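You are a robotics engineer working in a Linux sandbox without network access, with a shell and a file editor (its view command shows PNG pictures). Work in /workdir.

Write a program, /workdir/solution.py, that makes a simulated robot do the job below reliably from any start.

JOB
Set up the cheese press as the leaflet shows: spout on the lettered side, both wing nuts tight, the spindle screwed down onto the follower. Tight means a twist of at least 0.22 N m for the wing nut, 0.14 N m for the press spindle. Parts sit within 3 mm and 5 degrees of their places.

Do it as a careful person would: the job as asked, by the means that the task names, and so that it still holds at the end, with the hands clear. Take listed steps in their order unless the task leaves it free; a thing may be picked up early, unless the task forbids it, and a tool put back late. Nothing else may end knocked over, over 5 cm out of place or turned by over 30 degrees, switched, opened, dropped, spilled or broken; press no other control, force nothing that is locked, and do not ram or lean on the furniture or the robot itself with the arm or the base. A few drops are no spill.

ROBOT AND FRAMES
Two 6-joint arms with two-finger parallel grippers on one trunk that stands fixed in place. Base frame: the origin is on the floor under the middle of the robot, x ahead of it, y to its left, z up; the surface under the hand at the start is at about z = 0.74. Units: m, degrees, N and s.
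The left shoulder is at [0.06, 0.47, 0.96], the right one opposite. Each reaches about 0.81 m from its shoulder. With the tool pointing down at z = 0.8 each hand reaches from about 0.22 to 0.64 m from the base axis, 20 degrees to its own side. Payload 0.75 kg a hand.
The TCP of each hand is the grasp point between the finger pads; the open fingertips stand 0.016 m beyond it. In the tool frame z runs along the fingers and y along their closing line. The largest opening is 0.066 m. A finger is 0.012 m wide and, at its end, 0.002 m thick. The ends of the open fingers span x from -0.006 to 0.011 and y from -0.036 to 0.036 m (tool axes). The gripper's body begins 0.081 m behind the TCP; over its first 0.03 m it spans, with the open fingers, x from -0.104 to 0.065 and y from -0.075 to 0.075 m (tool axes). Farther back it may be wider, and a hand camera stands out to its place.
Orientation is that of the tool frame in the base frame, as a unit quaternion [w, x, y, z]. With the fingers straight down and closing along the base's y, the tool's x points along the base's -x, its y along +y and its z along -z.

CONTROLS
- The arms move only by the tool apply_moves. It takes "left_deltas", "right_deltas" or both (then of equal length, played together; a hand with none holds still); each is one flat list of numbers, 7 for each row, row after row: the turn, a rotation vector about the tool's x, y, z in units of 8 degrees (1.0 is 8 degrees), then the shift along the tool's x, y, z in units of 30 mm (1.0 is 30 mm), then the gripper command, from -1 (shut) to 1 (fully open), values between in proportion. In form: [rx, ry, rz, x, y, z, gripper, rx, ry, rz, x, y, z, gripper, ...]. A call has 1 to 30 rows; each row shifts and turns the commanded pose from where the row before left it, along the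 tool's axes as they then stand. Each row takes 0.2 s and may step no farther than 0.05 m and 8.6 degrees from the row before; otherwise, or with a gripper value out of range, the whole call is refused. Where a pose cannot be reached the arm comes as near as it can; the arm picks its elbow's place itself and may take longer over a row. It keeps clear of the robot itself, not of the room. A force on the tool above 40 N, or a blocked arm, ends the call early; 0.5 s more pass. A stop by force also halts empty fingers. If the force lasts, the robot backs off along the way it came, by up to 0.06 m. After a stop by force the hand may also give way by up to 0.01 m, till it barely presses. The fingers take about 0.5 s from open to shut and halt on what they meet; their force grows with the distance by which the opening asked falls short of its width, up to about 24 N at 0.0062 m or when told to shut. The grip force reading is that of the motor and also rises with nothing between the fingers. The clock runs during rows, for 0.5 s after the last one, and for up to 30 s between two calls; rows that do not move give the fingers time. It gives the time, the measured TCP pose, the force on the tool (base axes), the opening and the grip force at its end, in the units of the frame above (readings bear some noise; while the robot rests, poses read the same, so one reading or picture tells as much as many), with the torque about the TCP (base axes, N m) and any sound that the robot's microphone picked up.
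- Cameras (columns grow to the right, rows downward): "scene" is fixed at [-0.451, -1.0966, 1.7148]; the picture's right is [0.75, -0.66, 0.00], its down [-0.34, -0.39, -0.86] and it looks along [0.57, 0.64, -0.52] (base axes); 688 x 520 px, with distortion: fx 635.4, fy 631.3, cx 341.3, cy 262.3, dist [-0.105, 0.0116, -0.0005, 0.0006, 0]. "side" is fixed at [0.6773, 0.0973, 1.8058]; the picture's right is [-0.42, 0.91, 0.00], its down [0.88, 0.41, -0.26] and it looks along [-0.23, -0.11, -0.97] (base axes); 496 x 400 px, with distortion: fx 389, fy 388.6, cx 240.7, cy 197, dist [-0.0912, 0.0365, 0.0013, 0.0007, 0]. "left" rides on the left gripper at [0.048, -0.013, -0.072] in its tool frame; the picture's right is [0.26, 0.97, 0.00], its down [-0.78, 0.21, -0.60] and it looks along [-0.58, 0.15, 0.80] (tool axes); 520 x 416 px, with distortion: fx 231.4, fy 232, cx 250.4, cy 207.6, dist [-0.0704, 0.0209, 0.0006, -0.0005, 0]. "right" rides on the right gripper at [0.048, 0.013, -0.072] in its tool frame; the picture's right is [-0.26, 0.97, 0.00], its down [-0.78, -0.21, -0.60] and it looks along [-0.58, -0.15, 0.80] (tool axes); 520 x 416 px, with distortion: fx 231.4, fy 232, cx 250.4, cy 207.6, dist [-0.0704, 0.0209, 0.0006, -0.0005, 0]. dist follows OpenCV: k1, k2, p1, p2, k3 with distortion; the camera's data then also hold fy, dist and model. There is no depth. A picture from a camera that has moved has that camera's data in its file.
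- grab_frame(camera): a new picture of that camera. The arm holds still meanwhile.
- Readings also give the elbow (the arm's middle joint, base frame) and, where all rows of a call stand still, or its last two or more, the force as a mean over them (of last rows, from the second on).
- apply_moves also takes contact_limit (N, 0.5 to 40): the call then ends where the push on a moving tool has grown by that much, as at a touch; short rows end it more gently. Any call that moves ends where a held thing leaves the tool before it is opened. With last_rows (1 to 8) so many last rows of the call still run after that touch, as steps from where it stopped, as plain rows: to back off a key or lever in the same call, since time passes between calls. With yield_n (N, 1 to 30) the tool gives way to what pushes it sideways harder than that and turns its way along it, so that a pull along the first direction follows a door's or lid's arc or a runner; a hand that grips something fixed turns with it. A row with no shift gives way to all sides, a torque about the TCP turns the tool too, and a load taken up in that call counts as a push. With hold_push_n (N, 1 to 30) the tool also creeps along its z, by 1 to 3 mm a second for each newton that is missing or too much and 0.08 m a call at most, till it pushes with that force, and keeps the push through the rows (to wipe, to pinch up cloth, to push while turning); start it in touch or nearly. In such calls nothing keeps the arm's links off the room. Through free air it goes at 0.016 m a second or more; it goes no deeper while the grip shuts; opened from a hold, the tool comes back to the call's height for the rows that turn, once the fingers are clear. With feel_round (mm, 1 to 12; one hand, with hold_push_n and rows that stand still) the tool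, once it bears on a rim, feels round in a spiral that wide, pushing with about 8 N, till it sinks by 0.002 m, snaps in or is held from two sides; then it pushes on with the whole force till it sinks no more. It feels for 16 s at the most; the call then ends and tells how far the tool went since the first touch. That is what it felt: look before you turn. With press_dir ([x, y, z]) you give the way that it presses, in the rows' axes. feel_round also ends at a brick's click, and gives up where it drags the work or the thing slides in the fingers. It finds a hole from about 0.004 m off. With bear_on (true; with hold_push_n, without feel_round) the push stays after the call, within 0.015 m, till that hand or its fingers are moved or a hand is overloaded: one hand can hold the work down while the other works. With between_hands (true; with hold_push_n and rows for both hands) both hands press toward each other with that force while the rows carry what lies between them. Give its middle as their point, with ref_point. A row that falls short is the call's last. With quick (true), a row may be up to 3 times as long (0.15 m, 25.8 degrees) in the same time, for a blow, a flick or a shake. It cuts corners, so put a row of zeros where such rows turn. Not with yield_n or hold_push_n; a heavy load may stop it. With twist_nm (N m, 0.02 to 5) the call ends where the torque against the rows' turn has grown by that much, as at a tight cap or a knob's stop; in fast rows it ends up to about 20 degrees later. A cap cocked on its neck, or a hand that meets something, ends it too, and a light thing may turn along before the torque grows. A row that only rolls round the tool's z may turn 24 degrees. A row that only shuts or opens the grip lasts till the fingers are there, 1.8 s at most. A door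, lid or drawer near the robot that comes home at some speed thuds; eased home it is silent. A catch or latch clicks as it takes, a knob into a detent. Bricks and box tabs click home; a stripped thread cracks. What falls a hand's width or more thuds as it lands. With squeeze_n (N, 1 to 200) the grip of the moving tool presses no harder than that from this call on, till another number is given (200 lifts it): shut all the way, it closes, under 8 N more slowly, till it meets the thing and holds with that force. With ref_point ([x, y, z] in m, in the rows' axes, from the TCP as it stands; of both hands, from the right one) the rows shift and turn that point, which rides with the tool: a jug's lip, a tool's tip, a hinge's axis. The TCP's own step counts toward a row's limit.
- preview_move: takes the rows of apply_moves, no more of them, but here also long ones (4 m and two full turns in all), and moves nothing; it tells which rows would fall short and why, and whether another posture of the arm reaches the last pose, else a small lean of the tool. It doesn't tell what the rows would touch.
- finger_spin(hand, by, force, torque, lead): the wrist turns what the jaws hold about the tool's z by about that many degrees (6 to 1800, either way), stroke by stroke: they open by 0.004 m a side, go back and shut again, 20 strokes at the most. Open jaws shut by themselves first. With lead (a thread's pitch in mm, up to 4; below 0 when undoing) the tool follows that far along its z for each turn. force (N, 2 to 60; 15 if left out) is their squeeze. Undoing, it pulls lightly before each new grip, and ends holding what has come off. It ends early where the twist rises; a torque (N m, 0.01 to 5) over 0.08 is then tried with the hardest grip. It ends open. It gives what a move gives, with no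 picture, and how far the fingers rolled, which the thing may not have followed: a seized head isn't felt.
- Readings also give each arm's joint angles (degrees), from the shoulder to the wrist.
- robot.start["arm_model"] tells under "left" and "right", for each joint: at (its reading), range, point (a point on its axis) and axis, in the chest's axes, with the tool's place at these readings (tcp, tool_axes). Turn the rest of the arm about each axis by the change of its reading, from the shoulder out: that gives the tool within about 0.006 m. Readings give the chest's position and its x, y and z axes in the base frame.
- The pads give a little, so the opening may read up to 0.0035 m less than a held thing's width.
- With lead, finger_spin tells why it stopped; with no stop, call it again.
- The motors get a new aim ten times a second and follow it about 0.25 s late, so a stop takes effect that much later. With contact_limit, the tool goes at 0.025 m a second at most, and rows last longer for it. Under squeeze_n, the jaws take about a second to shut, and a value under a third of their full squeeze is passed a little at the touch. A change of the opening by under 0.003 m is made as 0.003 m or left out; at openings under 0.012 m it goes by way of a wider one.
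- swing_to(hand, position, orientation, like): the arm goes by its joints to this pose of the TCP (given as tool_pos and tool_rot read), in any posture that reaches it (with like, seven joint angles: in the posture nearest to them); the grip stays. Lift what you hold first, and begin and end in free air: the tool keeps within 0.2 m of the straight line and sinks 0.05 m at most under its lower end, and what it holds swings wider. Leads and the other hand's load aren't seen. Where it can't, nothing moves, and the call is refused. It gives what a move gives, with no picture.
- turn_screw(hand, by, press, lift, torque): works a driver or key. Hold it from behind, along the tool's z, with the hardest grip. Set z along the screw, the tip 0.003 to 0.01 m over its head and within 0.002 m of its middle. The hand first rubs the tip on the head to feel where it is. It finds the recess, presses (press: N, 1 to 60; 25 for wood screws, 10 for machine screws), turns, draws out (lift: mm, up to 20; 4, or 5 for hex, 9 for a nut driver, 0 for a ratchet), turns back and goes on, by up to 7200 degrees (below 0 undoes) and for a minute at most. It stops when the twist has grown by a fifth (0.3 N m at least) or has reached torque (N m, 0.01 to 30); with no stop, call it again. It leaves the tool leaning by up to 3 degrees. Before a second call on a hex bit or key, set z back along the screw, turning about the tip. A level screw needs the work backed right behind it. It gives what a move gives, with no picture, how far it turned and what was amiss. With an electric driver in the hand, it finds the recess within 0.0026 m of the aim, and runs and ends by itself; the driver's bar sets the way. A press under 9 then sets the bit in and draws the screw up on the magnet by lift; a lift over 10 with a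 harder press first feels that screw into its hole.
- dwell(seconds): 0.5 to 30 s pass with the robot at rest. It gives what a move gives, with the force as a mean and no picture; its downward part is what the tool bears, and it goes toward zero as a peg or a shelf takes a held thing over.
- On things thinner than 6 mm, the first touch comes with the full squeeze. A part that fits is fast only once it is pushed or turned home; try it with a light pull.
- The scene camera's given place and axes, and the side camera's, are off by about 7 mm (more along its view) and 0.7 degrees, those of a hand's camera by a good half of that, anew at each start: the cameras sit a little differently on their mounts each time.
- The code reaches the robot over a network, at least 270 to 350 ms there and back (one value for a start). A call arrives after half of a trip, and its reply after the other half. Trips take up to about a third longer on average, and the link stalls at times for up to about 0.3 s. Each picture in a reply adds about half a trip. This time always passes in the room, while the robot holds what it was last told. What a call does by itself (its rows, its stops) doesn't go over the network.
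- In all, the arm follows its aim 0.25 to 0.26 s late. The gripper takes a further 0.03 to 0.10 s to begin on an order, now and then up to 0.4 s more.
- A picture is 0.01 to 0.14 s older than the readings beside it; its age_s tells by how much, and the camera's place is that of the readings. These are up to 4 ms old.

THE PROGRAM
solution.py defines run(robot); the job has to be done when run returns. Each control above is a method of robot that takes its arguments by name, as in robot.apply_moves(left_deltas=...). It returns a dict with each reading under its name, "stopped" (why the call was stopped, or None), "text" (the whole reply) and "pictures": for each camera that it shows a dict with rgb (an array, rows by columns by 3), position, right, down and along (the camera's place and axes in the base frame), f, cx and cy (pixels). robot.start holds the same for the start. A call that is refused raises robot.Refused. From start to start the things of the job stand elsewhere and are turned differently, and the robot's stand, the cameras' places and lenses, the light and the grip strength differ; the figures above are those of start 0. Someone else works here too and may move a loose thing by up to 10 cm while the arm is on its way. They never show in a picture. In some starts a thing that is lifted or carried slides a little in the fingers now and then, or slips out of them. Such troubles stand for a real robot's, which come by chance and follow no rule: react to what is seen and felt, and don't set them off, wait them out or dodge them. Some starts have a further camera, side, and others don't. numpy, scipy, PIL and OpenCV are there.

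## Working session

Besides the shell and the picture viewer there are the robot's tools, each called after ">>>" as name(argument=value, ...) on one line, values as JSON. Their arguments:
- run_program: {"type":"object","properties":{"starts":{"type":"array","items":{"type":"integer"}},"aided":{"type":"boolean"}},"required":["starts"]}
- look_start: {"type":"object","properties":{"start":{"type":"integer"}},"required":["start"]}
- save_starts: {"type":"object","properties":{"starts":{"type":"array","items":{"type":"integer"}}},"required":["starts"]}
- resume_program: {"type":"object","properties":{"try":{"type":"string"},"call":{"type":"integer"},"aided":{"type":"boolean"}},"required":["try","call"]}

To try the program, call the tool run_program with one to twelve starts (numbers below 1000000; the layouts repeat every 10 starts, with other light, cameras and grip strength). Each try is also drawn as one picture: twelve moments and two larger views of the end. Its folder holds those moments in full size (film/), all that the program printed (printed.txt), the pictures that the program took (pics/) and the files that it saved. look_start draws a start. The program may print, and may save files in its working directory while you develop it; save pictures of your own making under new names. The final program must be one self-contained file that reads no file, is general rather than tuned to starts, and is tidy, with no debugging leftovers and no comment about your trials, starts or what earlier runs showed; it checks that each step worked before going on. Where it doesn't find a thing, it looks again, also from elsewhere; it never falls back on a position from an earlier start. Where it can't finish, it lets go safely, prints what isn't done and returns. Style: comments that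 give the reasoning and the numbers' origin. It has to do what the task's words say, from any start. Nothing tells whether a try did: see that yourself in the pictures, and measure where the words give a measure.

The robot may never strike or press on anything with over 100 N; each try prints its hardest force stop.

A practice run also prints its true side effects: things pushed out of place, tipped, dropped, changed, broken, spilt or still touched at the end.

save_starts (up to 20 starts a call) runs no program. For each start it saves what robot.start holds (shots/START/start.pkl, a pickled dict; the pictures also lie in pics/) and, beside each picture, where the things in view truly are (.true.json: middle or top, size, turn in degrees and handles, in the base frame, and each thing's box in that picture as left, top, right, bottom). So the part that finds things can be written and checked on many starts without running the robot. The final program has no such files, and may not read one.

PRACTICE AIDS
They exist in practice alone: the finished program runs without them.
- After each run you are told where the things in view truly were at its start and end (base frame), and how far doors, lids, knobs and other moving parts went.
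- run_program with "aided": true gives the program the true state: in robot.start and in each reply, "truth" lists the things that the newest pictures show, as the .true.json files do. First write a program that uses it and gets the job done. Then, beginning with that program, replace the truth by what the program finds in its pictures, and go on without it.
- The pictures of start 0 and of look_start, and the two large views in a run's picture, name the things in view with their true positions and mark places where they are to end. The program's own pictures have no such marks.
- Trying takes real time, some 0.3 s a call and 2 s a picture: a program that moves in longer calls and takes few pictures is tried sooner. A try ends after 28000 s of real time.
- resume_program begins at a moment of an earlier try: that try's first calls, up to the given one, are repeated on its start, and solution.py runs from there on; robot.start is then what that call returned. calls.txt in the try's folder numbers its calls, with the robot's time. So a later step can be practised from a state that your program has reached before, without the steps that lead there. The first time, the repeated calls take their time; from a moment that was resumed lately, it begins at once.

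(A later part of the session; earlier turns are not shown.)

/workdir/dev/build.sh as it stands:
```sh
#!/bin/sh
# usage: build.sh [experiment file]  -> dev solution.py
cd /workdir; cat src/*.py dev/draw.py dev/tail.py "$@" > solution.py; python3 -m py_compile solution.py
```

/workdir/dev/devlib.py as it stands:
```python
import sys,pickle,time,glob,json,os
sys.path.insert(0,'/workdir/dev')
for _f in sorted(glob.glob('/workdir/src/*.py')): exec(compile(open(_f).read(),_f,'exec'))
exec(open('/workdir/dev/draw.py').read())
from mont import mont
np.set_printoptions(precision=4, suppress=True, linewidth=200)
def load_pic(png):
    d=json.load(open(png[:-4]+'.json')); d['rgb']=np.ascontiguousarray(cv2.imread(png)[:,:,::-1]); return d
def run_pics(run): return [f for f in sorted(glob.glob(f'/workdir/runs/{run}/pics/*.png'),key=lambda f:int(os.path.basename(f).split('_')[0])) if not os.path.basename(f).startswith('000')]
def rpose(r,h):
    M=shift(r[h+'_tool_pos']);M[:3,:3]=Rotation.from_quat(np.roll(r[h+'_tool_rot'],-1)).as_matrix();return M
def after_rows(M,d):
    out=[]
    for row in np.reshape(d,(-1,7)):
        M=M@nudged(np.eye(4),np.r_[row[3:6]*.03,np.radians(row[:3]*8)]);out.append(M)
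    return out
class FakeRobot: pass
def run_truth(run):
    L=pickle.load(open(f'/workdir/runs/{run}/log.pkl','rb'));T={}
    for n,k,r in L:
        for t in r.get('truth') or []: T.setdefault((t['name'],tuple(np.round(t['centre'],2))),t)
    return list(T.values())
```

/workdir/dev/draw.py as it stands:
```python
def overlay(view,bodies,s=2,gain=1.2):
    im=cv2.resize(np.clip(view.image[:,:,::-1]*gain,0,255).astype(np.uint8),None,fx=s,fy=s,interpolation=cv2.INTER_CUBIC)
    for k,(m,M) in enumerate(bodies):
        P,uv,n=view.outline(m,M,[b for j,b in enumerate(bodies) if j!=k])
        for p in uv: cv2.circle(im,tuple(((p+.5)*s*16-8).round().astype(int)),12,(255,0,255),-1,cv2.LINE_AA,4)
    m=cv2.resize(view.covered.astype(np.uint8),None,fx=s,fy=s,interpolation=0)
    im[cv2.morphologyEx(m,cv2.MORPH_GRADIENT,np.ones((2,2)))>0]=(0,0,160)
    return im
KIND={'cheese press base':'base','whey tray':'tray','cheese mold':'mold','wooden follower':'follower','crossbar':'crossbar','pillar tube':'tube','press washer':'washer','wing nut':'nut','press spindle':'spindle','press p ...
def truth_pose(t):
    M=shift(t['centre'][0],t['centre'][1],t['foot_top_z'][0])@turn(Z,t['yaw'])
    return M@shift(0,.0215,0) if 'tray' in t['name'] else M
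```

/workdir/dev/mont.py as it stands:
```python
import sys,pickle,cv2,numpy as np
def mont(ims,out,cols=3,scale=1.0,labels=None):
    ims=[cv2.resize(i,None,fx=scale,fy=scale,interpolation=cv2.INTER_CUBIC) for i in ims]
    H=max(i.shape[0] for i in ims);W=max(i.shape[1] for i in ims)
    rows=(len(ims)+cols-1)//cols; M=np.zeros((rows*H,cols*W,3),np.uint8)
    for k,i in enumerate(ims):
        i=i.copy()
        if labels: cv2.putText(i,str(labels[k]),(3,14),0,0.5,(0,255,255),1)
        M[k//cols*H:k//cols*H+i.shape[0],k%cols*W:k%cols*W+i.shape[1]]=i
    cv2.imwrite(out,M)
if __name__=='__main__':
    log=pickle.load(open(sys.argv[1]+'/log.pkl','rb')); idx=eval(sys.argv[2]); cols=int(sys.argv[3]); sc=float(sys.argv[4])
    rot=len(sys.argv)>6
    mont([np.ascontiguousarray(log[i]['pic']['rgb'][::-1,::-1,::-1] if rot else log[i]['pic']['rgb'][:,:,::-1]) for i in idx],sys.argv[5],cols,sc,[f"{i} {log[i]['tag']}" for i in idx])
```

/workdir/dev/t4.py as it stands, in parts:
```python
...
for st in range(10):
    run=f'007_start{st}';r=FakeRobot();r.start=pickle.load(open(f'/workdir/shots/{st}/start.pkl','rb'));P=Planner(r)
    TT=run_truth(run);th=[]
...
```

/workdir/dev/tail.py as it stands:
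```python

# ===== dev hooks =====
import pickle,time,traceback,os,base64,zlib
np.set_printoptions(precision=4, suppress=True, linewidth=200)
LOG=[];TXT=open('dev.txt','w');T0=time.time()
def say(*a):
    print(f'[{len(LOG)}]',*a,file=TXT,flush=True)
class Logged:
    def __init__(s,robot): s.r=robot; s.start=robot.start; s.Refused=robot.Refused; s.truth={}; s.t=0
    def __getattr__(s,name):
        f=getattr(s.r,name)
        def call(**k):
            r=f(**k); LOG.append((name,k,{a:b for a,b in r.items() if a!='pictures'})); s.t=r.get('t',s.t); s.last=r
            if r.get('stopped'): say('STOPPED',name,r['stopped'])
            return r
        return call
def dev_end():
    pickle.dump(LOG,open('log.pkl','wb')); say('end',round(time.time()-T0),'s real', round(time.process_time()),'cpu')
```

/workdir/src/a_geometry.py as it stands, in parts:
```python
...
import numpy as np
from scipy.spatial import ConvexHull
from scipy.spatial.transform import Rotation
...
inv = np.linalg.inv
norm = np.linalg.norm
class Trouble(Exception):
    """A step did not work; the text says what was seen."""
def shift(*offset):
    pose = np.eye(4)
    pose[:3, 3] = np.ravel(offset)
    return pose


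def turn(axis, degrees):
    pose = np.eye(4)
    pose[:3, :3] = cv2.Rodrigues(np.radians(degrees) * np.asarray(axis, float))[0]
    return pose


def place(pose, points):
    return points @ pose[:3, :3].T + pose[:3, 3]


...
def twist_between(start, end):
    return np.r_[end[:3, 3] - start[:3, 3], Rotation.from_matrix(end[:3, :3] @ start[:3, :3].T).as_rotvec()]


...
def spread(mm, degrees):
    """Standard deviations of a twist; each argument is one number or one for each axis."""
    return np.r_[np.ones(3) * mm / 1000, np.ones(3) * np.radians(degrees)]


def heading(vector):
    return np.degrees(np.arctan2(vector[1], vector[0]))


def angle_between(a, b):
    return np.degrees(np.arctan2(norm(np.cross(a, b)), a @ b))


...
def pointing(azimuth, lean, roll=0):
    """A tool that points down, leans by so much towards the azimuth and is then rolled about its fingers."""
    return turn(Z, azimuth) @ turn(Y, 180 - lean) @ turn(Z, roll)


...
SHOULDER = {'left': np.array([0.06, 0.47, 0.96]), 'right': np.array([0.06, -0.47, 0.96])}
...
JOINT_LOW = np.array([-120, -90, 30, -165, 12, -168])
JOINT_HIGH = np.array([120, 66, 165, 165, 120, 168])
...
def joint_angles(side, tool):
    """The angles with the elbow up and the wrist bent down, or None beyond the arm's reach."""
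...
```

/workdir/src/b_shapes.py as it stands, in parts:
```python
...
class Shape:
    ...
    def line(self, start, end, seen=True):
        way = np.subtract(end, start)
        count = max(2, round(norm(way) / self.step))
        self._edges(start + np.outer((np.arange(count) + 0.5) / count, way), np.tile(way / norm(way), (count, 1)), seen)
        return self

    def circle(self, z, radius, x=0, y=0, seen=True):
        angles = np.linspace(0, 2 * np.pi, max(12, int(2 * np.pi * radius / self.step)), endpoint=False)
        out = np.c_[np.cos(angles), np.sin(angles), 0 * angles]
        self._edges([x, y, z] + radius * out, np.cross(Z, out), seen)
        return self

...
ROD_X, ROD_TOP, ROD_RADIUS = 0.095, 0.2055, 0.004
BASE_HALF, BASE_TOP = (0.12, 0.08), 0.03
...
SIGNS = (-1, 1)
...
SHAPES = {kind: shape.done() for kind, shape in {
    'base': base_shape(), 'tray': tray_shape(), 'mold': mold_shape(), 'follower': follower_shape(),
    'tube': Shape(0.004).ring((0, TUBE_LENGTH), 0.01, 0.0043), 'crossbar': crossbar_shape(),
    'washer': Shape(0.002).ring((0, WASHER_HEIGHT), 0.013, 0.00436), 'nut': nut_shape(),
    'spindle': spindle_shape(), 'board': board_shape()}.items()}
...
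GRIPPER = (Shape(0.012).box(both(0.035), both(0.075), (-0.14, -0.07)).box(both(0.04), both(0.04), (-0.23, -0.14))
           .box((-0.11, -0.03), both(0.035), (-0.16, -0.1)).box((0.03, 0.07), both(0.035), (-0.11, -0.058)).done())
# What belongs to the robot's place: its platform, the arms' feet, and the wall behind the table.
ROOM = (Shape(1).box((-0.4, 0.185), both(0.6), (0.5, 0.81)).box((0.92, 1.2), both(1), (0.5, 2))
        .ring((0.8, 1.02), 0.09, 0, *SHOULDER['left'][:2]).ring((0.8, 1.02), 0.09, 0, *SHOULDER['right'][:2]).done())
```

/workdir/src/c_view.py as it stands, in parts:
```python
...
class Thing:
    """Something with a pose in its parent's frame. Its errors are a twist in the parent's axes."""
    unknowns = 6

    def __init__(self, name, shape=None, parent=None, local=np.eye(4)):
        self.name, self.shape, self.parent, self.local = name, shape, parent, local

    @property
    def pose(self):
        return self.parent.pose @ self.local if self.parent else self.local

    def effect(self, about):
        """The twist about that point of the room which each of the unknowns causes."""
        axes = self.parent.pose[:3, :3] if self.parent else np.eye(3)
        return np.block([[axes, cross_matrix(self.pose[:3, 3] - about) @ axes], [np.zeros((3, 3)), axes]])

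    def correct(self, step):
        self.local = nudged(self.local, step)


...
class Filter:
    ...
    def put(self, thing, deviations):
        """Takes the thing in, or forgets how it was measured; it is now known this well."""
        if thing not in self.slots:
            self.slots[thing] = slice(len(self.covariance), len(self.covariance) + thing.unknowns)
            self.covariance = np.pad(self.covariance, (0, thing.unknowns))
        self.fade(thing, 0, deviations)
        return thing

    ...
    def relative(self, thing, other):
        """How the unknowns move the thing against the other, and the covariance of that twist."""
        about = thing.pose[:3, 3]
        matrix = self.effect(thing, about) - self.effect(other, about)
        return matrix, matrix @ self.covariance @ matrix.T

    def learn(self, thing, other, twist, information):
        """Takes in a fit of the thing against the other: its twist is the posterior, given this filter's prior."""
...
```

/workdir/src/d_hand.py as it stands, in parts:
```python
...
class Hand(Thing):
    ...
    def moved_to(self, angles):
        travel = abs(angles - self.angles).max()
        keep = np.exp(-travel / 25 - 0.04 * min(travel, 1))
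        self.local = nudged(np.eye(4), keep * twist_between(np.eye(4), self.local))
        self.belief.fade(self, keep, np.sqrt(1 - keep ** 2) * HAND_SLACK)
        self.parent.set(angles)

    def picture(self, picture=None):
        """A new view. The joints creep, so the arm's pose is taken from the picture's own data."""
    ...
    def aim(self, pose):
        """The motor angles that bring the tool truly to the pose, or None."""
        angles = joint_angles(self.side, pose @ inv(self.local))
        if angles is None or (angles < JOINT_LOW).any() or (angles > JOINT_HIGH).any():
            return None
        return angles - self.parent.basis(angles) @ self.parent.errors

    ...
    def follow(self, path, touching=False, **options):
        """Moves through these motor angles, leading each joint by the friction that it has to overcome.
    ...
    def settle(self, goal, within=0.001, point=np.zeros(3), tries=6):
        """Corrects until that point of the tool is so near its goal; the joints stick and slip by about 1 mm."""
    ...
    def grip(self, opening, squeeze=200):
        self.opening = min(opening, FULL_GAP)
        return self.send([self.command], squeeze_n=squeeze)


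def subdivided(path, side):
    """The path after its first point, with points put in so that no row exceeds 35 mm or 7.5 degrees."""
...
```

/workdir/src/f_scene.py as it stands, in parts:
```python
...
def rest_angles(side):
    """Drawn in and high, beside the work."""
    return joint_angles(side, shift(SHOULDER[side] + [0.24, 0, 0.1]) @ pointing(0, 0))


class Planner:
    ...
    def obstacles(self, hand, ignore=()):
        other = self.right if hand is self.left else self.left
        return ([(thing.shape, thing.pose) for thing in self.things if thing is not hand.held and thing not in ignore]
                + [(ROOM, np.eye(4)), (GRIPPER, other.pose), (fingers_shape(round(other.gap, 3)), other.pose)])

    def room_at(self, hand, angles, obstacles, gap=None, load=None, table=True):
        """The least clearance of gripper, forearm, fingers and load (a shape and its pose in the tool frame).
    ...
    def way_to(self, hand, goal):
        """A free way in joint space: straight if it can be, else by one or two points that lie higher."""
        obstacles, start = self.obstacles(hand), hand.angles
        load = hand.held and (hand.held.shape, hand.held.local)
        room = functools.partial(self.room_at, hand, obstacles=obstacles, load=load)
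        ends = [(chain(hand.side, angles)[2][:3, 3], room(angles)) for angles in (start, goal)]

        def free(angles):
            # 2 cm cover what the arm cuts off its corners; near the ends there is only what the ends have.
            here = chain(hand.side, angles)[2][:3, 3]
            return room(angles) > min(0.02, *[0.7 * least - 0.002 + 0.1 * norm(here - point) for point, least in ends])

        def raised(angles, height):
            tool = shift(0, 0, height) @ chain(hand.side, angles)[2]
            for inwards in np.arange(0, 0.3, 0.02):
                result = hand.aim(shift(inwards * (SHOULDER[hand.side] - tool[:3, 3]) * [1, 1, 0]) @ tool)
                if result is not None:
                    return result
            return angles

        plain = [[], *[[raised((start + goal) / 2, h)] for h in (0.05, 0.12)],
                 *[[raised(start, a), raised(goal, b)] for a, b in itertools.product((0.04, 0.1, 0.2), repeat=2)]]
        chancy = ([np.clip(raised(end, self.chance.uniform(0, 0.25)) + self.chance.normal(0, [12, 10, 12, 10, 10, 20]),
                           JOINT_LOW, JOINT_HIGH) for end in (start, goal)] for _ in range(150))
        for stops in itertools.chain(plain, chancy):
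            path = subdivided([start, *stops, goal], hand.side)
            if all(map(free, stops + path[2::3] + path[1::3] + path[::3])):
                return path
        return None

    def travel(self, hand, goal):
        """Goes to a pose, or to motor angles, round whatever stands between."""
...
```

```bash
cd /workdir; cat > src/g_skills.py <<'E'
# ------------------------------------------------------------------ skills

# A tool pose in the thing's frame, the gap that holding it reads as, the gap to come and go with, and a price.
Grasp = namedtuple('Grasp', 'local width opening price')
HOVER = 0.04


def strain(side, tool):
    """Near 0 for a pose that the arm takes with ease, 1 at a joint's limit, infinite beyond."""
    angles = joint_angles(side, tool)
    margins = -1 if angles is None else np.minimum(angles - JOINT_LOW, JOINT_HIGH - angles)
    return np.exp(-margins / 15).sum() if np.min(margins) > 3 else np.inf


def cheapest(options):
    """Of (rough cost, function for the rest of the cost, result), the result that costs least, or None."""
    least, best = np.inf, None
    for rough, rest, result in sorted(options, key=lambda option: option[0]):
        if rough >= least:
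            break
        cost = rough + rest()
        if cost < least:
            least, best = cost, result
    return best


def raised(pose, height):
    return shift(0, 0, height) @ pose


def by_pose(function):
    """Remembers the results for poses, which come up many times where a thing is round."""
    results = {}

    def remembered(pose, *rest):
        key = (pose.round(4) + 0.0).tobytes(), *rest
        if key not in results:
            results[key] = function(pose, *rest)
        return results[key]
    return remembered


class Worker(Planner):
    """Looks, takes hold of things and sets them down."""

    def look(self, hand, view=None):
        """Takes a picture and measures all known things in it. The view tells how well each of them fitted."""
        view = view or hand.picture()
        view.fits = {}
        for thing in sorted(self.things, key=lambda thing: -thing.shape.radius):
            if thing.fitted:
                blockers = [(other.shape, other.pose) for other in self.things if other is not thing]
                fit = view.fit(thing.shape, thing.pose, self.belief.relative(thing, view.camera)[1], blockers)
                if fit.points > 20:
                    view.fits[thing] = fit.quality
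                    if fit.quality > 0.55:
                        self.belief.learn(thing, view.camera, fit.twist, fit.information)
        return view

    def attach(self, thing, parent, deviations, pose=None):
        """From now on the thing moves with the parent (None: it stands in the room)."""
        pose = thing.pose if pose is None else pose
        thing.parent, thing.local = parent, inv(parent.pose) @ pose if parent else pose
        self.belief.put(thing, deviations)

    def choose(self, hand, thing, grasps, targets, rise=HOVER):
        """The grasp and the target pose with which arm and fingers have most room at both ends, or None."""
        others = self.obstacles(hand, ignore=[thing])

        @by_pose
        def effort(tool, height):
            return (strain(hand.side, tool) + strain(hand.side, raised(tool, height))) / 2

        @by_pose
        def crowding(tool, gap, height):
            room = min(self.room_at(hand, hand.aim(raised(tool, h)), others, gap) + 0.05 * h
                       for h in (0, height / 2, height) if hand.aim(raised(tool, h)) is not None)
            return 2 * np.exp(-room / 0.004) if room > 0.0005 else np.inf

        options = []
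        for grasp in grasps:
            start = thing.pose @ grasp.local
            if effort(start, HOVER) < np.inf:
                for target in targets:
                    end = target @ grasp.local
                    options.append((grasp.price + effort(start, HOVER) + effort(end, rise),
                                    lambda start=start, end=end, gap=grasp.opening:
                                    crowding(start, gap, HOVER) + crowding(end, gap, rise), (grasp, target)))
        return cheapest(options)

    def reach(self, hand, thing, grasp):
        """Brings the open fingers round the thing, measuring it on the way."""
        self.travel(hand, raised(thing.pose @ grasp.local, HOVER))
        hand.grip(grasp.opening)
        self.look(hand)
        hand.settle(raised(thing.pose @ grasp.local, HOVER / 2), 0.002)
        self.look(hand)
        hand.settle(thing.pose @ grasp.local, 0.0015, tries=3)

    def take(self, hand, thing, grasp):
        self.reach(hand, thing, grasp)
        hand.grip(0)
        if abs(hand.gap - grasp.width) > 0.003:
            raise Trouble(f'the fingers closed to {hand.gap * 1000:.1f} mm on the {thing.name}')
        # The pads centre the thing and square it up; only along their faces may it lie off.
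        local = inv(grasp.local)
        local[[0, 2], 3] = (inv(hand.pose) @ thing.pose)[[0, 2], 3]
        self.attach(thing, hand, spread([1.5, 0.5, 1.5], [1.5, 3, 2]), hand.pose @ local)
        hand.held = thing

    def release(self, hand, opening, parent=None, rise=HOVER):
        thing, hand.held = hand.held, None
        self.attach(thing, parent, spread(2, [1, 1, 3]))
        hand.grip(opening)
        hand.move(raised(hand.pose, rise))


E
python3 - <<'E'
import re
p='/workdir/src/c_view.py';s=open(p).read()
s=s.replace("    unknowns = 6\n","    unknowns, fitted = 6, True\n");open(p,'w').write(s)
p='/workdir/src/f_scene.py';s=open(p).read()
s=s.replace("def raised(angles, height):","def higher(angles, height):").replace("[[raised((start","[[higher((start").replace("[[raised(start, a), raised(goal, b)]","[[higher(start, a), higher(goal, b)]").replace("np.clip(raised(end","np.clip(higher(end");open(p,'w').write(s)
E
cat > src/h_drag.py <<'E'
# ------------------------------------------------------- bringing the base near

# Pulled by one rod, the base trails like a cart whose axle lies this far behind that rod (measured).
TRAIL = 0.209
# How far from its shoulder an upright tool gets with ease at the height of the nuts, and a leaning one at the base.
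UPRIGHT_REACH, LEANING_REACH = 0.535, 0.61


def ground_points(things):
    """The things' outlines on the table, on a 1.5 cm grid."""
    return np.unique((np.vstack([place(t.pose, t.shape.skin)[:, :2] for t in things]) / 0.015).round(), axis=0) * 0.015


def base_room(rods, points):
    """For pairs of rod places (n, 2, 2), the base's distance from the points and the robot's platform."""
    middle, along = rods.mean(1), (rods[:, 1] - rods[:, 0]) / (2 * ROD_X)
    across = along[:, ::-1] * [-1, 1]
    out = [np.maximum(abs(way @ points.T - (way * middle).sum(1)[:, None]) - half, 0)
           for way, half in zip((along, across), BASE_HALF)]
    rear = middle[:, 0] - BASE_HALF[0] * abs(along[:, 0]) - BASE_HALF[1] * abs(across[:, 0])
    return np.minimum(np.hypot(*out).min(1), rear - PLATFORM_EDGE)


def base_misfit(rods, points):
    """By how many metres the place falls short: the right hand has to reach both rods, the left the middle."""
    far = norm(rods - SHOULDER['right'][:2], axis=2).max(1) - UPRIGHT_REACH
    middle = norm(rods.mean(1) - SHOULDER['left'][:2], axis=1) - LEANING_REACH
    return np.maximum(far, 0) + np.maximum(middle, 0) + 0.7 * np.maximum(0.04 - base_room(rods, points), 0)


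def dragged(rods, pulled, steps):
    """The rods' places after each of the steps (n, 2), by which the rod with that index (n) is pulled."""
    every = np.arange(len(rods))
    hitch = rods[every, pulled]
    axle = hitch + (rods[every, 1 - pulled] - hitch) * TRAIL / (2 * ROD_X)
    for step in steps:
        hitch = hitch + step
        back = (axle - hitch) / norm(axle - hitch, axis=1, keepdims=True)
        axle, rods = hitch + TRAIL * back, rods.copy()
        rods[every, pulled], rods[every, 1 - pulled] = hitch, hitch + 2 * ROD_X * back
        yield rods


def plan_drags(start, points):
    """A beam search for a few straight pulls: a list of (rod index, the places that both rods pass)."""
    moves = np.array([(k, length * np.cos(a), length * np.sin(a)) for k in (0, 1)
                      for a in np.arange(24) * np.pi / 12 for length in (0.02, 0.04, 0.07, 0.1, 0.14, 0.19, 0.25)])
    beam, plans, best = start[None], [[]], (base_misfit(start[None], points)[0], [])
    for count in range(1, 5):
        parent, move = np.repeat(np.arange(len(beam)), len(moves)), np.tile(moves, (len(beam), 1))
        pulled = move[:, 0].astype(int)
        ahead = beam[parent, pulled] - beam[parent, 1 - pulled]
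        # Pushing would jack-knife, and a rod has to be within a leaning tool's reach of one shoulder.
        reach = np.min([norm(beam[parent, pulled] - shoulder[:2], axis=1) for shoulder in SHOULDER.values()], 0)
        keep = ((ahead * move[:, 1:]).sum(1) > -0.35 * 2 * ROD_X * norm(move[:, 1:], axis=1)) & (reach < 0.72)
        parent, move, pulled = parent[keep], move[keep], pulled[keep]
        ways = np.array(list(dragged(beam[parent], pulled, [move[:, 1:] / 10] * 10)))
        needed = np.minimum(0.02, base_room(beam, points)[parent] - 0.002)
        free = np.all([base_room(rods, points) > needed for rods in ways[1::2]], 0)
        cost = np.where(free, base_misfit(ways[-1], points) + 0.01 * norm(move[:, 1:], axis=1), np.inf)
        order = np.argsort(cost)[:free.sum()]
        order = order[np.sort(np.unique((ways[-1, order] / 0.03).round().reshape(-1, 4), axis=0, return_index=True)[1])][:80]
        if not len(order):
            break
        beam, plans = ways[-1, order], [plans[parent[k]] + [(pulled[k], ways[:, k])] for k in order]
        # Each further pull has to gain 6 mm.
        best = min(best, (cost[order[0]] + 0.006 * count, plans[0]), key=lambda found: found[0])
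        if best[0] < 0.006 * (count + 1):
            break
    return best[1]


E
sed -i 's/^ROOM = (Shape(1).box((-0.4, 0.185)/PLATFORM_EDGE = 0.185\nROOM = (Shape(1).box((-0.4, PLATFORM_EDGE)/' src/b_shapes.py
cat > dev/t5.py <<'E'
from devlib import *
ims=[]
for st in range(10):
    TT=run_truth(f'007_start{st}');th=[Thing(KIND[t['name']],SHAPES[KIND[t['name']]],None,truth_pose(t)) for t in TT if KIND[t['name']] in SHAPES]
    base=[t for t in th if t.name=='base'][0];pts=ground_points([t for t in th if t.name not in('base','crossbar')])
    rods=place(base.pose,np.array([[-ROD_X,0,0],[ROD_X,0,0]]))[:,:2];t0=time.time();plan=plan_drags(rods,pts)
    end=plan[-1][1][-1];print(st,len(plan),round(time.time()-t0,1),base_misfit(end[None],pts).round(3),base_room(end[None],pts).round(3),end.mean(0),round(heading(end[1]-end[0])))
    im=np.full((350,500,3),255,np.uint8);px=lambda p:(int(250-p[1]*450),int(420-p[0]*500*.9-30))
    for p in pts: cv2.circle(im,px(p),2,(0,0,0),-1)
    for p in ground_points([t for t in th if t.name=='crossbar']): cv2.circle(im,px(p),2,(0,150,255),-1)
    def box(r,c):
        M=shift(*r.mean(0),0)@turn(Z,heading(r[1]-r[0]));cv2.polylines(im,[np.array([px(p) for p in place(M,np.array([[-.12,-.08,0],[.12,-.08,0],[.12,.08,0],[-.12,.08,0]]))])],True,c)
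    box(rods,(128,128,128))
    for (k,w),c in zip(plan,[(255,0,0),(0,160,0),(0,0,255),(255,0,255)]): box(w[-1],c);cv2.arrowedLine(im,px(w[0][k]),px(w[-1][k]),c)
    cv2.line(im,px((.185,-.6)),px((.185,.6)),(0,0,0));ims.append(im)
mont(ims,'/workdir/v/drag.png',4,0.8)
E
cd dev; python3 t5.py
```

```text
0 3 0.7 [0.002] [0.037] [ 0.3037 -0.0878] -89
1 2 0.4 [0.004] [0.035] [ 0.3674 -0.0509] 139
2 4 1.0 [0.008] [0.034] [ 0.2993 -0.0822] -90
3 4 1.3 [0.003] [0.042] [ 0.3094 -0.0877] -89
4 3 1.1 [0.006] [0.033] [ 0.3607 -0.0478] 139
5 3 1.0 [0.051] [0.025] [ 0.3361 -0.0276] 179
6 3 1.1 [0.026] [0.022] [ 0.3319 -0.064 ] 1
7 4 0.9 [0.003] [0.039] [ 0.3049 -0.0858] -90
8 4 1.1 [0.003] [0.039] [ 0.3061 -0.0901] -89
9 4 0.9 [0.008] [0.029] [ 0.3595 -0.0434] 148
```

View /workdir/v/drag.png

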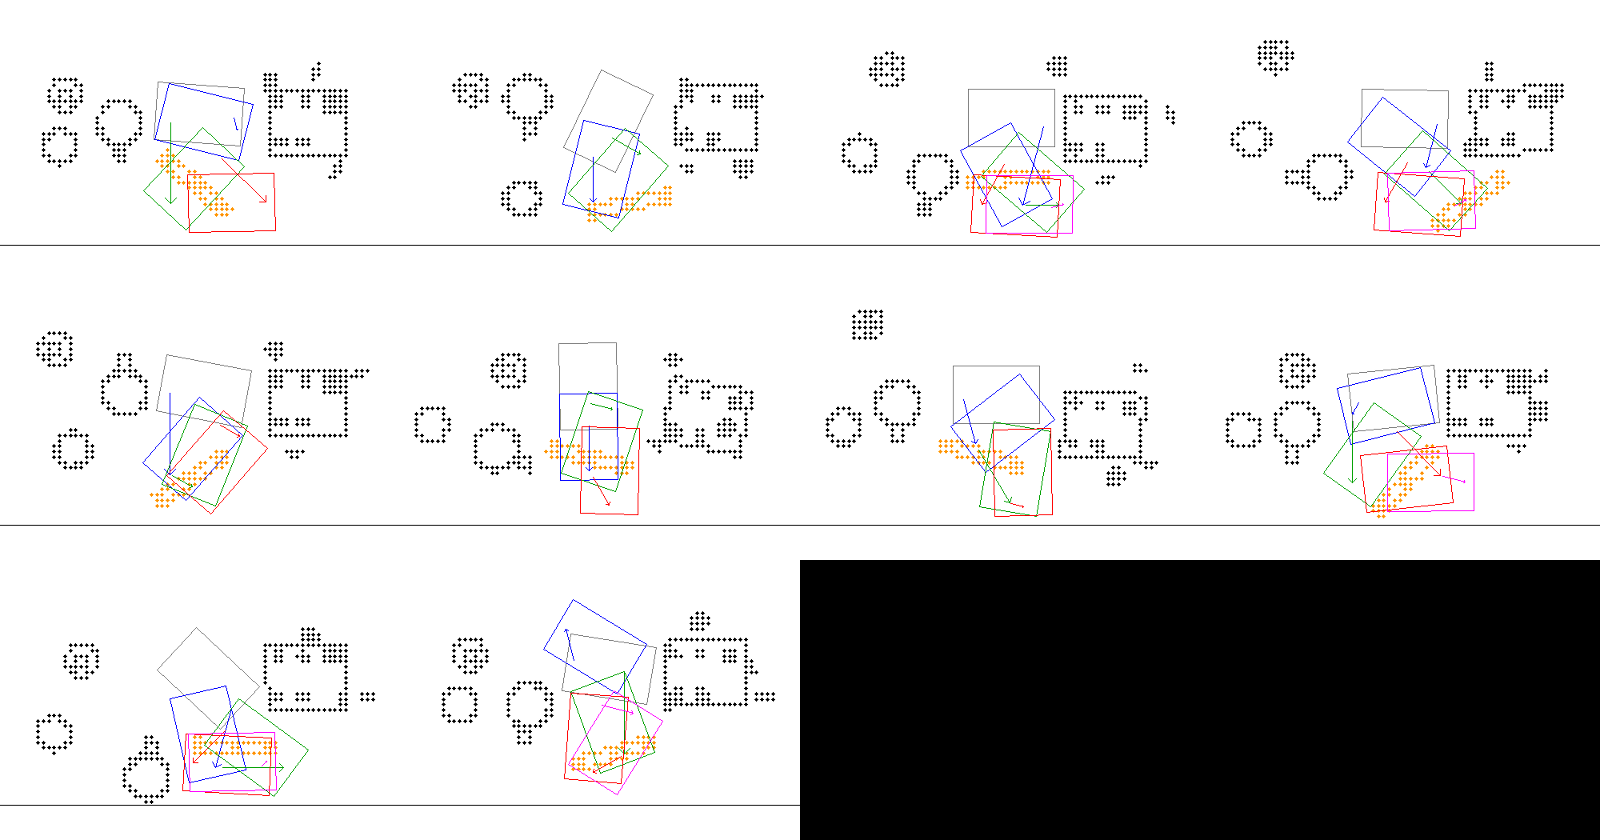

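```bash
cd /workdir; cat >> dev/tail.py <<'E'
import io
def save_state(job,name):
    ids={id(v):('shape',k) for k,v in SHAPES.items()};ids[id(GRIPPER)]=('g','GRIPPER')
    class Pk(pickle.Pickler):
        def persistent_id(s,o):
            if o is job.robot: return ('robot',0)
            if isinstance(o,type) and globals().get(o.__name__) is o: return ('g',o.__name__)
            if isinstance(o,View): return ('none',0)
            return ids.get(id(o))
    with open(name+'.state','wb') as f: Pk(f).dump(job)
    say('CHECKPOINT',name,'call',len(LOG))
def load_state(robot,path):
    class Un(pickle.Unpickler):
        def persistent_load(s,p): return robot if p[0]=='robot' else SHAPES[p[1]] if p[0]=='shape' else None if p[0]=='none' else globals()[p[1]]
    return Un(open(path,'rb')).load()
NPIC=[0]
def shot(job,view,tag=''):
    NPIC[0]+=1;im=overlay(view,[(t.shape,t.pose) for t in job.things]);os.makedirs('o',exist_ok=True)
    cv2.putText(im,f'{NPIC[0]} c{len(LOG)} {view.hand.side} {tag}',(4,20),0,.7,(0,255,255),2);cv2.imwrite(f'o/{NPIC[0]:03d}.jpg',im)
    say('look',NPIC[0],view.hand.side,tag,{t.name:round(float(q),2) for t,q in getattr(view,'fits',{}).items()})
def err(a,b):
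    t=twist_between(a,b);return f'{(t[:3]*1000).round(1)} {np.degrees(t[3:]).round(1)}'
def seed(job,kinds):
    for t in job.robot.start['truth'] if not LOG else LOG[-1][2].get('truth') or []:
        k=KIND[t['name']];M=truth_pose(t)
        if k in kinds and not any(o.shape is SHAPES[k] and norm(o.pose[:2,3]-M[:2,3])<.03 for o in job.things):
            th=job.belief.put(Thing(k,SHAPES[k],None,M),spread([1,1,.3],[.1,.1,.7]));job.things.append(th)
            if k in('nut','spindle'): th.fitted=False;th.shape=SHAPES[k]
SURVEY=[(.27,.36,1.04,0,0,0),(.28,.1,1.04,0,0,0),(.43,.06,1.04,-20,15,20),(.46,.3,1.02,0,10,0),(.55,.48,1.0,-80,20,0),(.64,.3,1.02,-20,20,50),(.38,.42,1.0,-60,25,0)]
E
cat > dev/e3.py <<'E'
class Dev(Worker):
    def look(s,hand,view=None):
        v=Worker.look(s,hand,view);shot(s,v);return v
def run(robot):
    robot=Logged(robot);J=Dev(robot)
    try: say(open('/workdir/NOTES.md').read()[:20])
    except Exception as e: say('no read',e)
    try:
        seed(J,SHAPES);say([t.name for t in J.things])
        for hand in J.hands: hand.follow(subdivided([hand.angles,rest_angles(hand.side)],hand.side))
        hand=J.right;s=-1
        for x,y,z,az,lean,roll in SURVEY[1:4]:
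            J.travel(hand,shift(x,s*y,z)@pointing(s*az,lean,s*roll));J.look(hand)
        base=[t for t in J.things if t.name=='base'][0]
        k=min(SIGNS,key=lambda k:place(base.pose,k*ROD_X*X)[0])
        grasps=[Grasp(shift(k*ROD_X,0,.09)@pointing(az,lean),.006,.04,0) for az in range(0,360,15) for lean in(40,50,60)]
        g,T=J.choose(hand,base,grasps,[shift(-.09,0,0)@base.pose])
        say(hand.aim(base.pose@g.local),hand.aim(T@g.local))
        J.reach(hand,base,g);say('at',err(base.pose@g.local,hand.pose));hand.grip(0);say(hand.gap)
        for i in range(2): hand.move(T@g.local);say('drag',err(T@g.local,hand.pose),hand.force)
        hand.grip(.05);say('open',err(T@g.local,hand.pose));hand.move(raised(hand.pose,.05))
        J.attach(base,None,spread([8,8,.3],[.1,.1,4]),T);J.look(hand);say(base.pose)
        save_state(J,'a')
    except Exception: say(traceback.format_exc())
    dev_end()
E
dev/build.sh dev/e3.py
```

```text
(no output)
```

>>> run_program(starts=[5], aided=true)

```text
start 5: the program ran to its end; ended at 53 s after 23 calls; force stops 0; side effects: none; picture: runs/009_start5/film.png
truly, at the start (base frame, m): cheese press base middle [0.571, 0.032, 0.843], turned -179.0 degrees; whey tray middle [0.389, 0.268, 0.75], turned -28.0 degrees; cheese mold middle [0.466, 0.469, 0.782], turned -2.0 degrees; wooden follower middle [0.614, 0.251, 0.762], turned 161.0 degrees; crossbar middle [0.372, 0.027, 0.75], turned -104.0 degrees; pillar tube middle [0.558, -0.228, 0.812], turned -101.0 degrees; press washer middle [0.448, -0.207, 0.762], turned -101.0 degrees; pillar tube middle [0.545, -0.297, 0.812], turned -101.0 degrees; press washer middle [0.435, -0.276, 0.762], turned -101.0 degrees; wing nut middle [0.409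, -0.154, 0.749], turned -141.0 degrees; wing nut middle [0.645, -0.203, 0.749], turned 94.0 degrees; press spindle middle [0.455, -0.351, 0.772], turned 107.0 degrees; press parts board middle [0.489, -0.296, 0.762], turned -101.0 degrees
truly, at the end (base frame, m): cheese press base middle [0.484, 0.021, 0.843], turned 173.0 degrees; whey tray middle [0.389, 0.268, 0.75], turned -28.0 degrees; cheese mold middle [0.466, 0.469, 0.782], turned -2.0 degrees; wooden follower middle [0.614, 0.251, 0.762], turned 161.0 degrees; crossbar middle [0.348, 0.034, 0.75], turned -97.0 degrees; pillar tube middle [0.558, -0.228, 0.812], turned -101.0 degrees; press washer middle [0.448, -0.207, 0.762], turned -101.0 degrees; pillar tube middle [0.545, -0.297, 0.812], turned -101.0 degrees; press washer middle [0.435, -0.276, 0.762], turned -101.0 degrees; wing nut middle [0.409, -0.154, 0.749], turned -141.0 degrees; wing nut middle [0.645, -0.203, 0.749], turned 94.0 degrees; press spindle middle [0.455, -0.351, 0.772], turned 107.0 degrees; press parts board middle [0.489, -0.296, 0.762], turned -101.0 degrees
```

```bash
cd /workdir; cat runs/009_start5/dev.txt; ls runs/009_start5 runs/009_start5/o; cat > dev/om.py <<'E'
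import sys,cv2,glob
sys.path.insert(0,'/workdir/dev')
from mont import mont
# om.py run "idx list" cols scale
run=glob.glob(f'/workdir/runs/{sys.argv[1]}*')[0];idx=eval(sys.argv[2]);fs=sorted(glob.glob(run+'/o/*.jpg'))
mont([cv2.imread(fs[i-1] if i>0 else fs[i]) for i in idx],'/workdir/v/o.png',int(sys.argv[3]),float(sys.argv[4]))
E
python3 dev/om.py 009 "range(1,7)" 3 0.55
```

```text
[0] # NOTES (deadline 31
[0] ['base', 'tray', 'mold', 'follower', 'crossbar', 'tube', 'washer', 'tube', 'washer', 'nut', 'nut', 'spindle', 'board']
[4] look 1 right  {'base': 0.81, 'board': 0.97, 'crossbar': 1.0, 'tray': 0.51, 'tube': 0.98, 'washer': 0.93}
[6] look 2 right  {'base': 0.79, 'board': 0.63, 'crossbar': 1.0, 'tray': 0.63, 'tube': 0.94, 'follower': 0.93}
[8] look 3 right  {'base': 0.98, 'board': 0.87, 'tube': 0.91, 'washer': 1.0}
[8] [ 60.5738  50.7204  69.0465 -64.8486  36.3636  88.4017] [ 69.649   43.7899  83.0806 -72.17    40.3083 103.9966]
[12] look 4 right  {'base': 0.77, 'follower': 0.93}
[14] look 5 right  {'base': 0.71, 'follower': 0.93}
[17] at [ 0.4 -1.1 -1.4] [-0.4 -0.  -0. ]
[18] 0.0077
[19] drag [ 17.4 -15.   -6.4] [-0.4  0.5 -3. ] [ 4.2  2.6 -0.1]
[20] drag [-3.4 -0.6 -6.6] [-0.8  0.4  0.8] [ 4.3  0.5 -4.5]
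[21] open [-19.9  11.2  -4.3] [-1.1 -0.   3.1]
[23] look 6 right  {'base': 0.93, 'tray': 0.75, 'mold': 0.82, 'follower': 0.99}
[23] [[-0.9929 -0.1192  0.0003  0.4889]
 [ 0.1192 -0.9929 -0.0006  0.0223]
 [ 0.0003 -0.0005  1.      0.7406]
 [ 0.      0.      0.      1.    ]]
[23] CHECKPOINT a call 23
[23] end 45 s real 2 cpu
runs/009_start5:
a.state
calls.txt
dev.txt
film
film.png
log.pkl
o
pics
printed.txt
solution.py

runs/009_start5/o:
001.jpg
002.jpg
003.jpg
004.jpg
005.jpg
006.jpg
```

View /workdir/v/o.png

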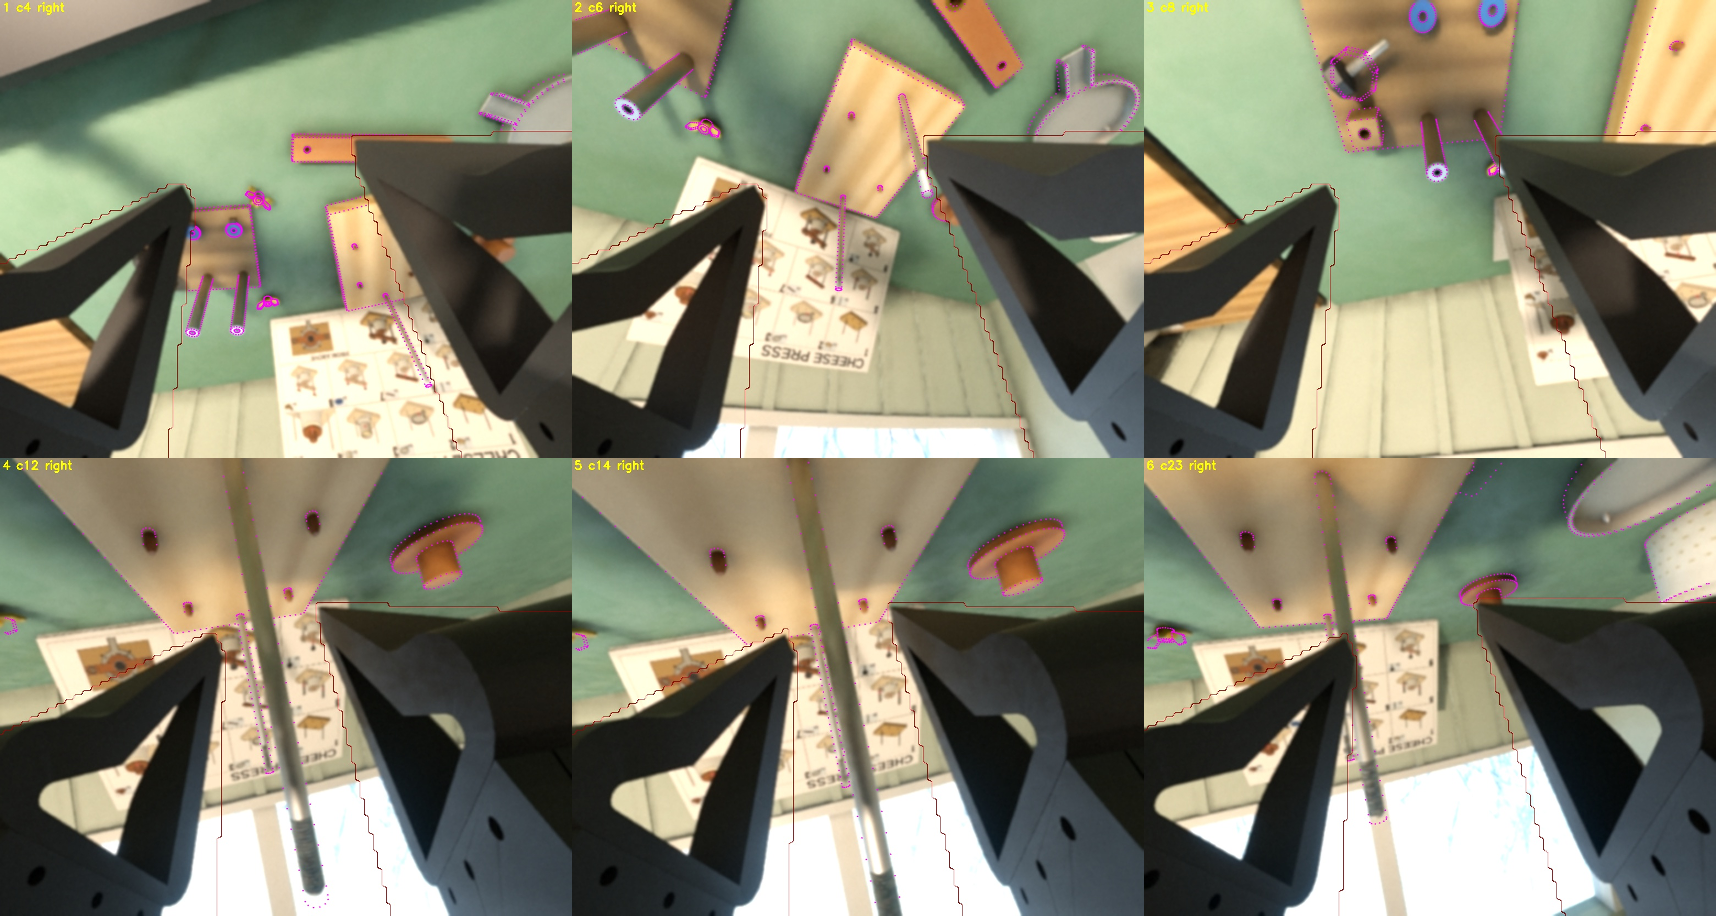

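```bash
cd /workdir; cat > src/i_parts.py <<'E'
# ------------------------------------------------------------ grasps of the parts

AZIMUTHS = range(0, 360, 15)
YAWS = [turn(Z, azimuth) for azimuth in AZIMUTHS]


def wall_grasps(radius, rim, depth, bearings, opening):
    """Pinches of a round wall. The tool leans along the wall, so that both pads lie flat on it."""
    return [Grasp(turn(Z, bearing) @ shift(radius, 0, rim - depth) @ pointing(side, lean, roll) @ shift(-PAD_X, 0, 0),
                  0.002, opening, (lean / 60) ** 2 + roll / 600)
            for bearing in bearings for side in (-90, 90) for lean in range(0, 50, 8) for roll in (0, 180)]


def round_grasps(heights, leans, width, opening):
    return [Grasp(shift(0, 0, height) @ pointing(azimuth, lean, roll) @ shift(-PAD_X, 0, 0), width, opening,
                  (lean / 90) ** 2 + roll / 600)
            for height in heights for azimuth in AZIMUTHS for lean in leans for roll in (0, 180)]


# The tray's spout leaves it at a bearing of -90 degrees.
TRAY_GRASPS = wall_grasps(0.0605, 0.0195, -0.001, range(-60, 241, 15), 0.02)
MOLD_GRASPS = wall_grasps(0.0464, 0.085, 0.004, AZIMUTHS, 0.02)
FOLLOWER_GRASPS = round_grasps([0.036], range(0, 56, 8), 0.035, 0.052)
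TUBE_GRASPS = round_grasps([0.06], range(24, 70, 8), 0.019, 0.04)


E
sed -i 's/^# The finger.s edges that the hand camera/PAD_X = 0.003  # the middle of the fingertips\n&/' src/b_shapes.py
cat > dev/t6.py <<'E'
from devlib import *
for st in range(10):
    r=FakeRobot();r.start=pickle.load(open(f'/workdir/shots/{st}/start.pkl','rb'));J=Worker(r)
    for h in J.hands: h.moved_to(rest_angles(h.side))
    for t in run_truth(f'007_start{st}'):
        k=KIND[t['name']]
        if k in SHAPES: J.things.append(J.belief.put(Thing(k,SHAPES[k],None,truth_pose(t)),spread(1,1)))
    N={t.name:t for t in J.things};base=N['base'];out=[]
    for k,G,T,rise in(('tray',TRAY_GRASPS,[base.pose@shift(0,0,.03)],.04),('mold',MOLD_GRASPS,[base.pose@shift(0,0,.032)@y for y in YAWS],.04),('follower',FOLLOWER_GRASPS,[base.pose@shift(0,0,.09)@y for y in YAWS],.05)):
        t0=time.time();c=J.choose(J.left,N[k],G,T,rise)
        if c is None: out.append(k+' NONE');N[k].local=T[0];continue
        g,T=c;ob=J.obstacles(J.left,[N[k]]);a,b=J.left.aim(N[k].pose@g.local),J.left.aim(T@g.local)
        out.append(f"{k} lean {angle_between(g.local[:3,2],-Z):.0f} up {g.local[2,0]:.1f} room {J.room_at(J.left,a,ob,g.opening)*1000:.0f}/{J.room_at(J.left,b,ob,g.opening)*1000:.0f} q {b[2:].round().astype(int)} {time.time()-t0:.1f}s")
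        N[k].local=T
    print(st,*out,sep=' | ')
E
cd dev; python3 t6.py; sed -i "s/not in('base','crossbar')/not in('base','crossbar','tray','mold','follower')/" t5.py; sed -i 's/UPRIGHT_REACH, LEANING_REACH = 0.535, 0.61/UPRIGHT_REACH, LEANING_REACH = 0.535, 0.75/' ../src/h_drag.py; python3 t5.py
```

```text
0 | tray lean 32 up -0.5 room 4/3 q [ 56 -16  38  28] 0.5s | mold lean 32 up -0.5 room 30/27 q [48 -1 46  2] 0.5s | follower lean 48 up -0.7 room 21/5 q [ 61  44  34 -61] 0.5s
1 | tray lean 40 up -0.6 room 4/2 q [ 49 -21  33  32] 0.2s | mold lean 40 up -0.6 room 65/7 q [ 51 -17  37  27] 1.5s | follower NONE
2 | tray lean 32 up -0.5 room 4/3 q [44 -8 42 15] 0.2s | mold lean 40 up -0.6 room 45/27 q [ 49   7  36 -10] 0.4s | follower lean 48 up -0.7 room 21/5 q [ 47  43  44 -62] 0.3s
3 | tray lean 32 up -0.5 room 4/3 q [ 54 -11  38  19] 0.6s | mold lean 40 up -0.6 room 44/27 q [58  5 31 -7] 0.5s | follower lean 48 up -0.7 room 21/5 q [ 57  45  39 -65] 0.3s
4 | tray lean 32 up -0.5 room 4/3 q [ 49 -20  43  37] 0.5s | mold lean 40 up -0.6 room 25/26 q [ 55 -12  34  17] 0.3s | follower lean 48 up -0.7 room 21/5 q [ 58  35  30 -47] 0.3s
5 | tray lean 48 up -0.7 room 5/2 q [ 54 -48  29  64] 0.6s | mold lean 40 up -0.6 room 65/27 q [ 59 -11  32  16] 0.6s | follower lean 48 up -0.7 room 21/5 q [ 57 -47  42  70] 0.5s
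6 | tray lean 24 up -0.4 room 3/3 q [45 -7 51 16] 0.4s | mold lean 32 up -0.5 room 64/27 q [50  2 45 -4] 0.5s | follower lean 40 up -0.6 room 20/5 q [ 53  31  45 -51] 0.2s
7 | tray lean 32 up -0.5 room 4/3 q [62 -6 33 11] 0.6s | mold lean 32 up -0.5 room 59/27 q [ 53   8  44 -14] 0.6s | follower lean 40 up -0.6 room 20/5 q [ 55  35  48 -60] 0.6s
8 | tray lean 40 up 0.6 room 5/5 q [ 63  41  34 116] 0.6s | mold lean 40 up -0.6 room 65/34 q [ 58 -30  39  47] 0.3s | follower lean 40 up -0.6 room 20/6 q [54  4 35 -6] 0.3s
9 | tray lean 48 up -0.7 room 5/4 q [ 50  54  51 -87] 0.2s | mold lean 40 up -0.6 room 42/24 q [47 -7 37 11] 0.3s | follower lean 48 up -0.7 room 21/5 q [ 50  34  35 -47] 0.2s
0 3 0.5 [0.] [0.041] [ 0.3222 -0.1069] -96
1 2 0.2 [0.004] [0.039] [ 0.3447 -0.0896] -179
2 3 0.4 [0.003] [0.035] [ 0.3021 -0.1104] -89
3 3 0.5 [0.] [0.039] [ 0.3247 -0.1163] -100
4 3 0.7 [0.006] [0.031] [ 0.3611 -0.0451] 142
5 3 0.6 [0.051] [0.025] [ 0.3361 -0.0276] 179
6 3 0.6 [0.026] [0.022] [ 0.3319 -0.064 ] 1
7 3 0.4 [0.] [0.041] [ 0.3152 -0.1178] -93
8 2 0.2 [0.] [0.04] [ 0.3416 -0.1339] -104
9 3 0.4 [0.] [0.05] [ 0.3228 -0.1146] -93
```

```bash
cd /workdir; python3 - <<'E'
p='/workdir/src/h_drag.py';s=open(p).read()
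a=s.index('# How far from its shoulder');b=s.index('def ground_points')
s=s[:a]+'''# How far from its shoulder an upright tool gets with ease at the height of the nuts.
UPRIGHT_REACH = 0.53


'''+s[b:]
a=s.index('def base_misfit');b=s.index('def dragged')
s=s[:a]+'''def base_misfit(rods, points):
    """By how many metres the place falls short: the right hand has to reach both rods, and wants room."""
    far = norm(rods - SHOULDER['right'][:2], axis=2).max(1) - UPRIGHT_REACH
    return np.maximum(far, 0) + 0.7 * np.maximum(0.035 - base_room(rods, points), 0)


'''+s[b:]
a=s.index('    beam, plans, best = start');
s=s[:a]+'''    grid = np.mgrid[0.27:0.45:0.015, -0.2:0.02:0.015, 0:2 * np.pi:np.pi / 12].reshape(3, -1).T
    goals = grid[:, None, :2] + np.c_[np.cos(grid[:, 2]), np.sin(grid[:, 2])][:, None] * [[-ROD_X], [ROD_X]]
    misfits = base_misfit(goals, points)
    goals = cKDTree(goals[misfits < misfits.min() + 0.004].reshape(-1, 4))
    beam, plans, best = start[None], [[]], (base_misfit(start[None], points)[0], [])
    for count in range(1, 7):
        # Each further pull has to gain 6 mm.
        if best[0] < misfits.min() + 0.006 * count:
            break
        parent, move = np.repeat(np.arange(len(beam)), len(moves)), np.tile(moves, (len(beam), 1))
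        pulled = move[:, 0].astype(int)
        ahead = beam[parent, pulled] - beam[parent, 1 - pulled]
        # Pushing would jack-knife, and a rod has to be within a leaning tool's reach of one shoulder.
        reach = np.min([norm(beam[parent, pulled] - shoulder[:2], axis=1) for shoulder in SHOULDER.values()], 0)
        keep = ((ahead * move[:, 1:]).sum(1) > -0.35 * 2 * ROD_X * norm(move[:, 1:], axis=1)) & (reach < 0.7)
        parent, move, pulled = parent[keep], move[keep], pulled[keep]
        ways = np.array(list(dragged(beam[parent], pulled, [move[:, 1:] / 10] * 10)))
        needed = np.minimum(0.02, base_room(beam, points)[parent] - 0.002)
        free = np.flatnonzero(np.all([base_room(rods, points) > needed for rods in ways[1::2]], 0))
        if not len(free):
            break
        order = free[np.argsort(goals.query(ways[-1, free].reshape(-1, 4))[0])]
        order = order[np.sort(np.unique((ways[-1, order] / 0.025).round(), axis=0, return_index=True)[1])][:120]
        beam, plans = ways[-1, order], [plans[parent[k]] + [(pulled[k], ways[:, k])] for k in order]
        best = min(best, *zip(base_misfit(beam, points) + 0.006 * count, plans), key=lambda found: found[0])
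    return best[1]


'''
open(p,'w').write(s)
E
sed -i 's/import ConvexHull/import ConvexHull, cKDTree/' src/a_geometry.py; cd dev; python3 t5.py
```

```text
0 3 0.7 [0.] [0.038] [ 0.3171 -0.1101] -90
1 2 0.3 [0.004] [0.029] [ 0.364  -0.0623] 144
2 3 0.5 [0.] [0.035] [ 0.3021 -0.1104] -89
3 3 0.7 [0.] [0.041] [ 0.3099 -0.1706] -92
4 3 0.8 [0.004] [0.03] [ 0.3597 -0.051 ] 140
5 3 0.5 [0.009] [0.022] [ 0.2886 -0.1083] 90
6 2 1.0 [0.034] [0.024] [ 0.3409 -0.0431] -10
7 3 0.5 [0.] [0.038] [ 0.317  -0.1274] -93
8 2 0.2 [0.] [0.04] [ 0.3416 -0.1339] -104
9 3 0.5 [0.] [0.036] [ 0.334  -0.1838] -91
```

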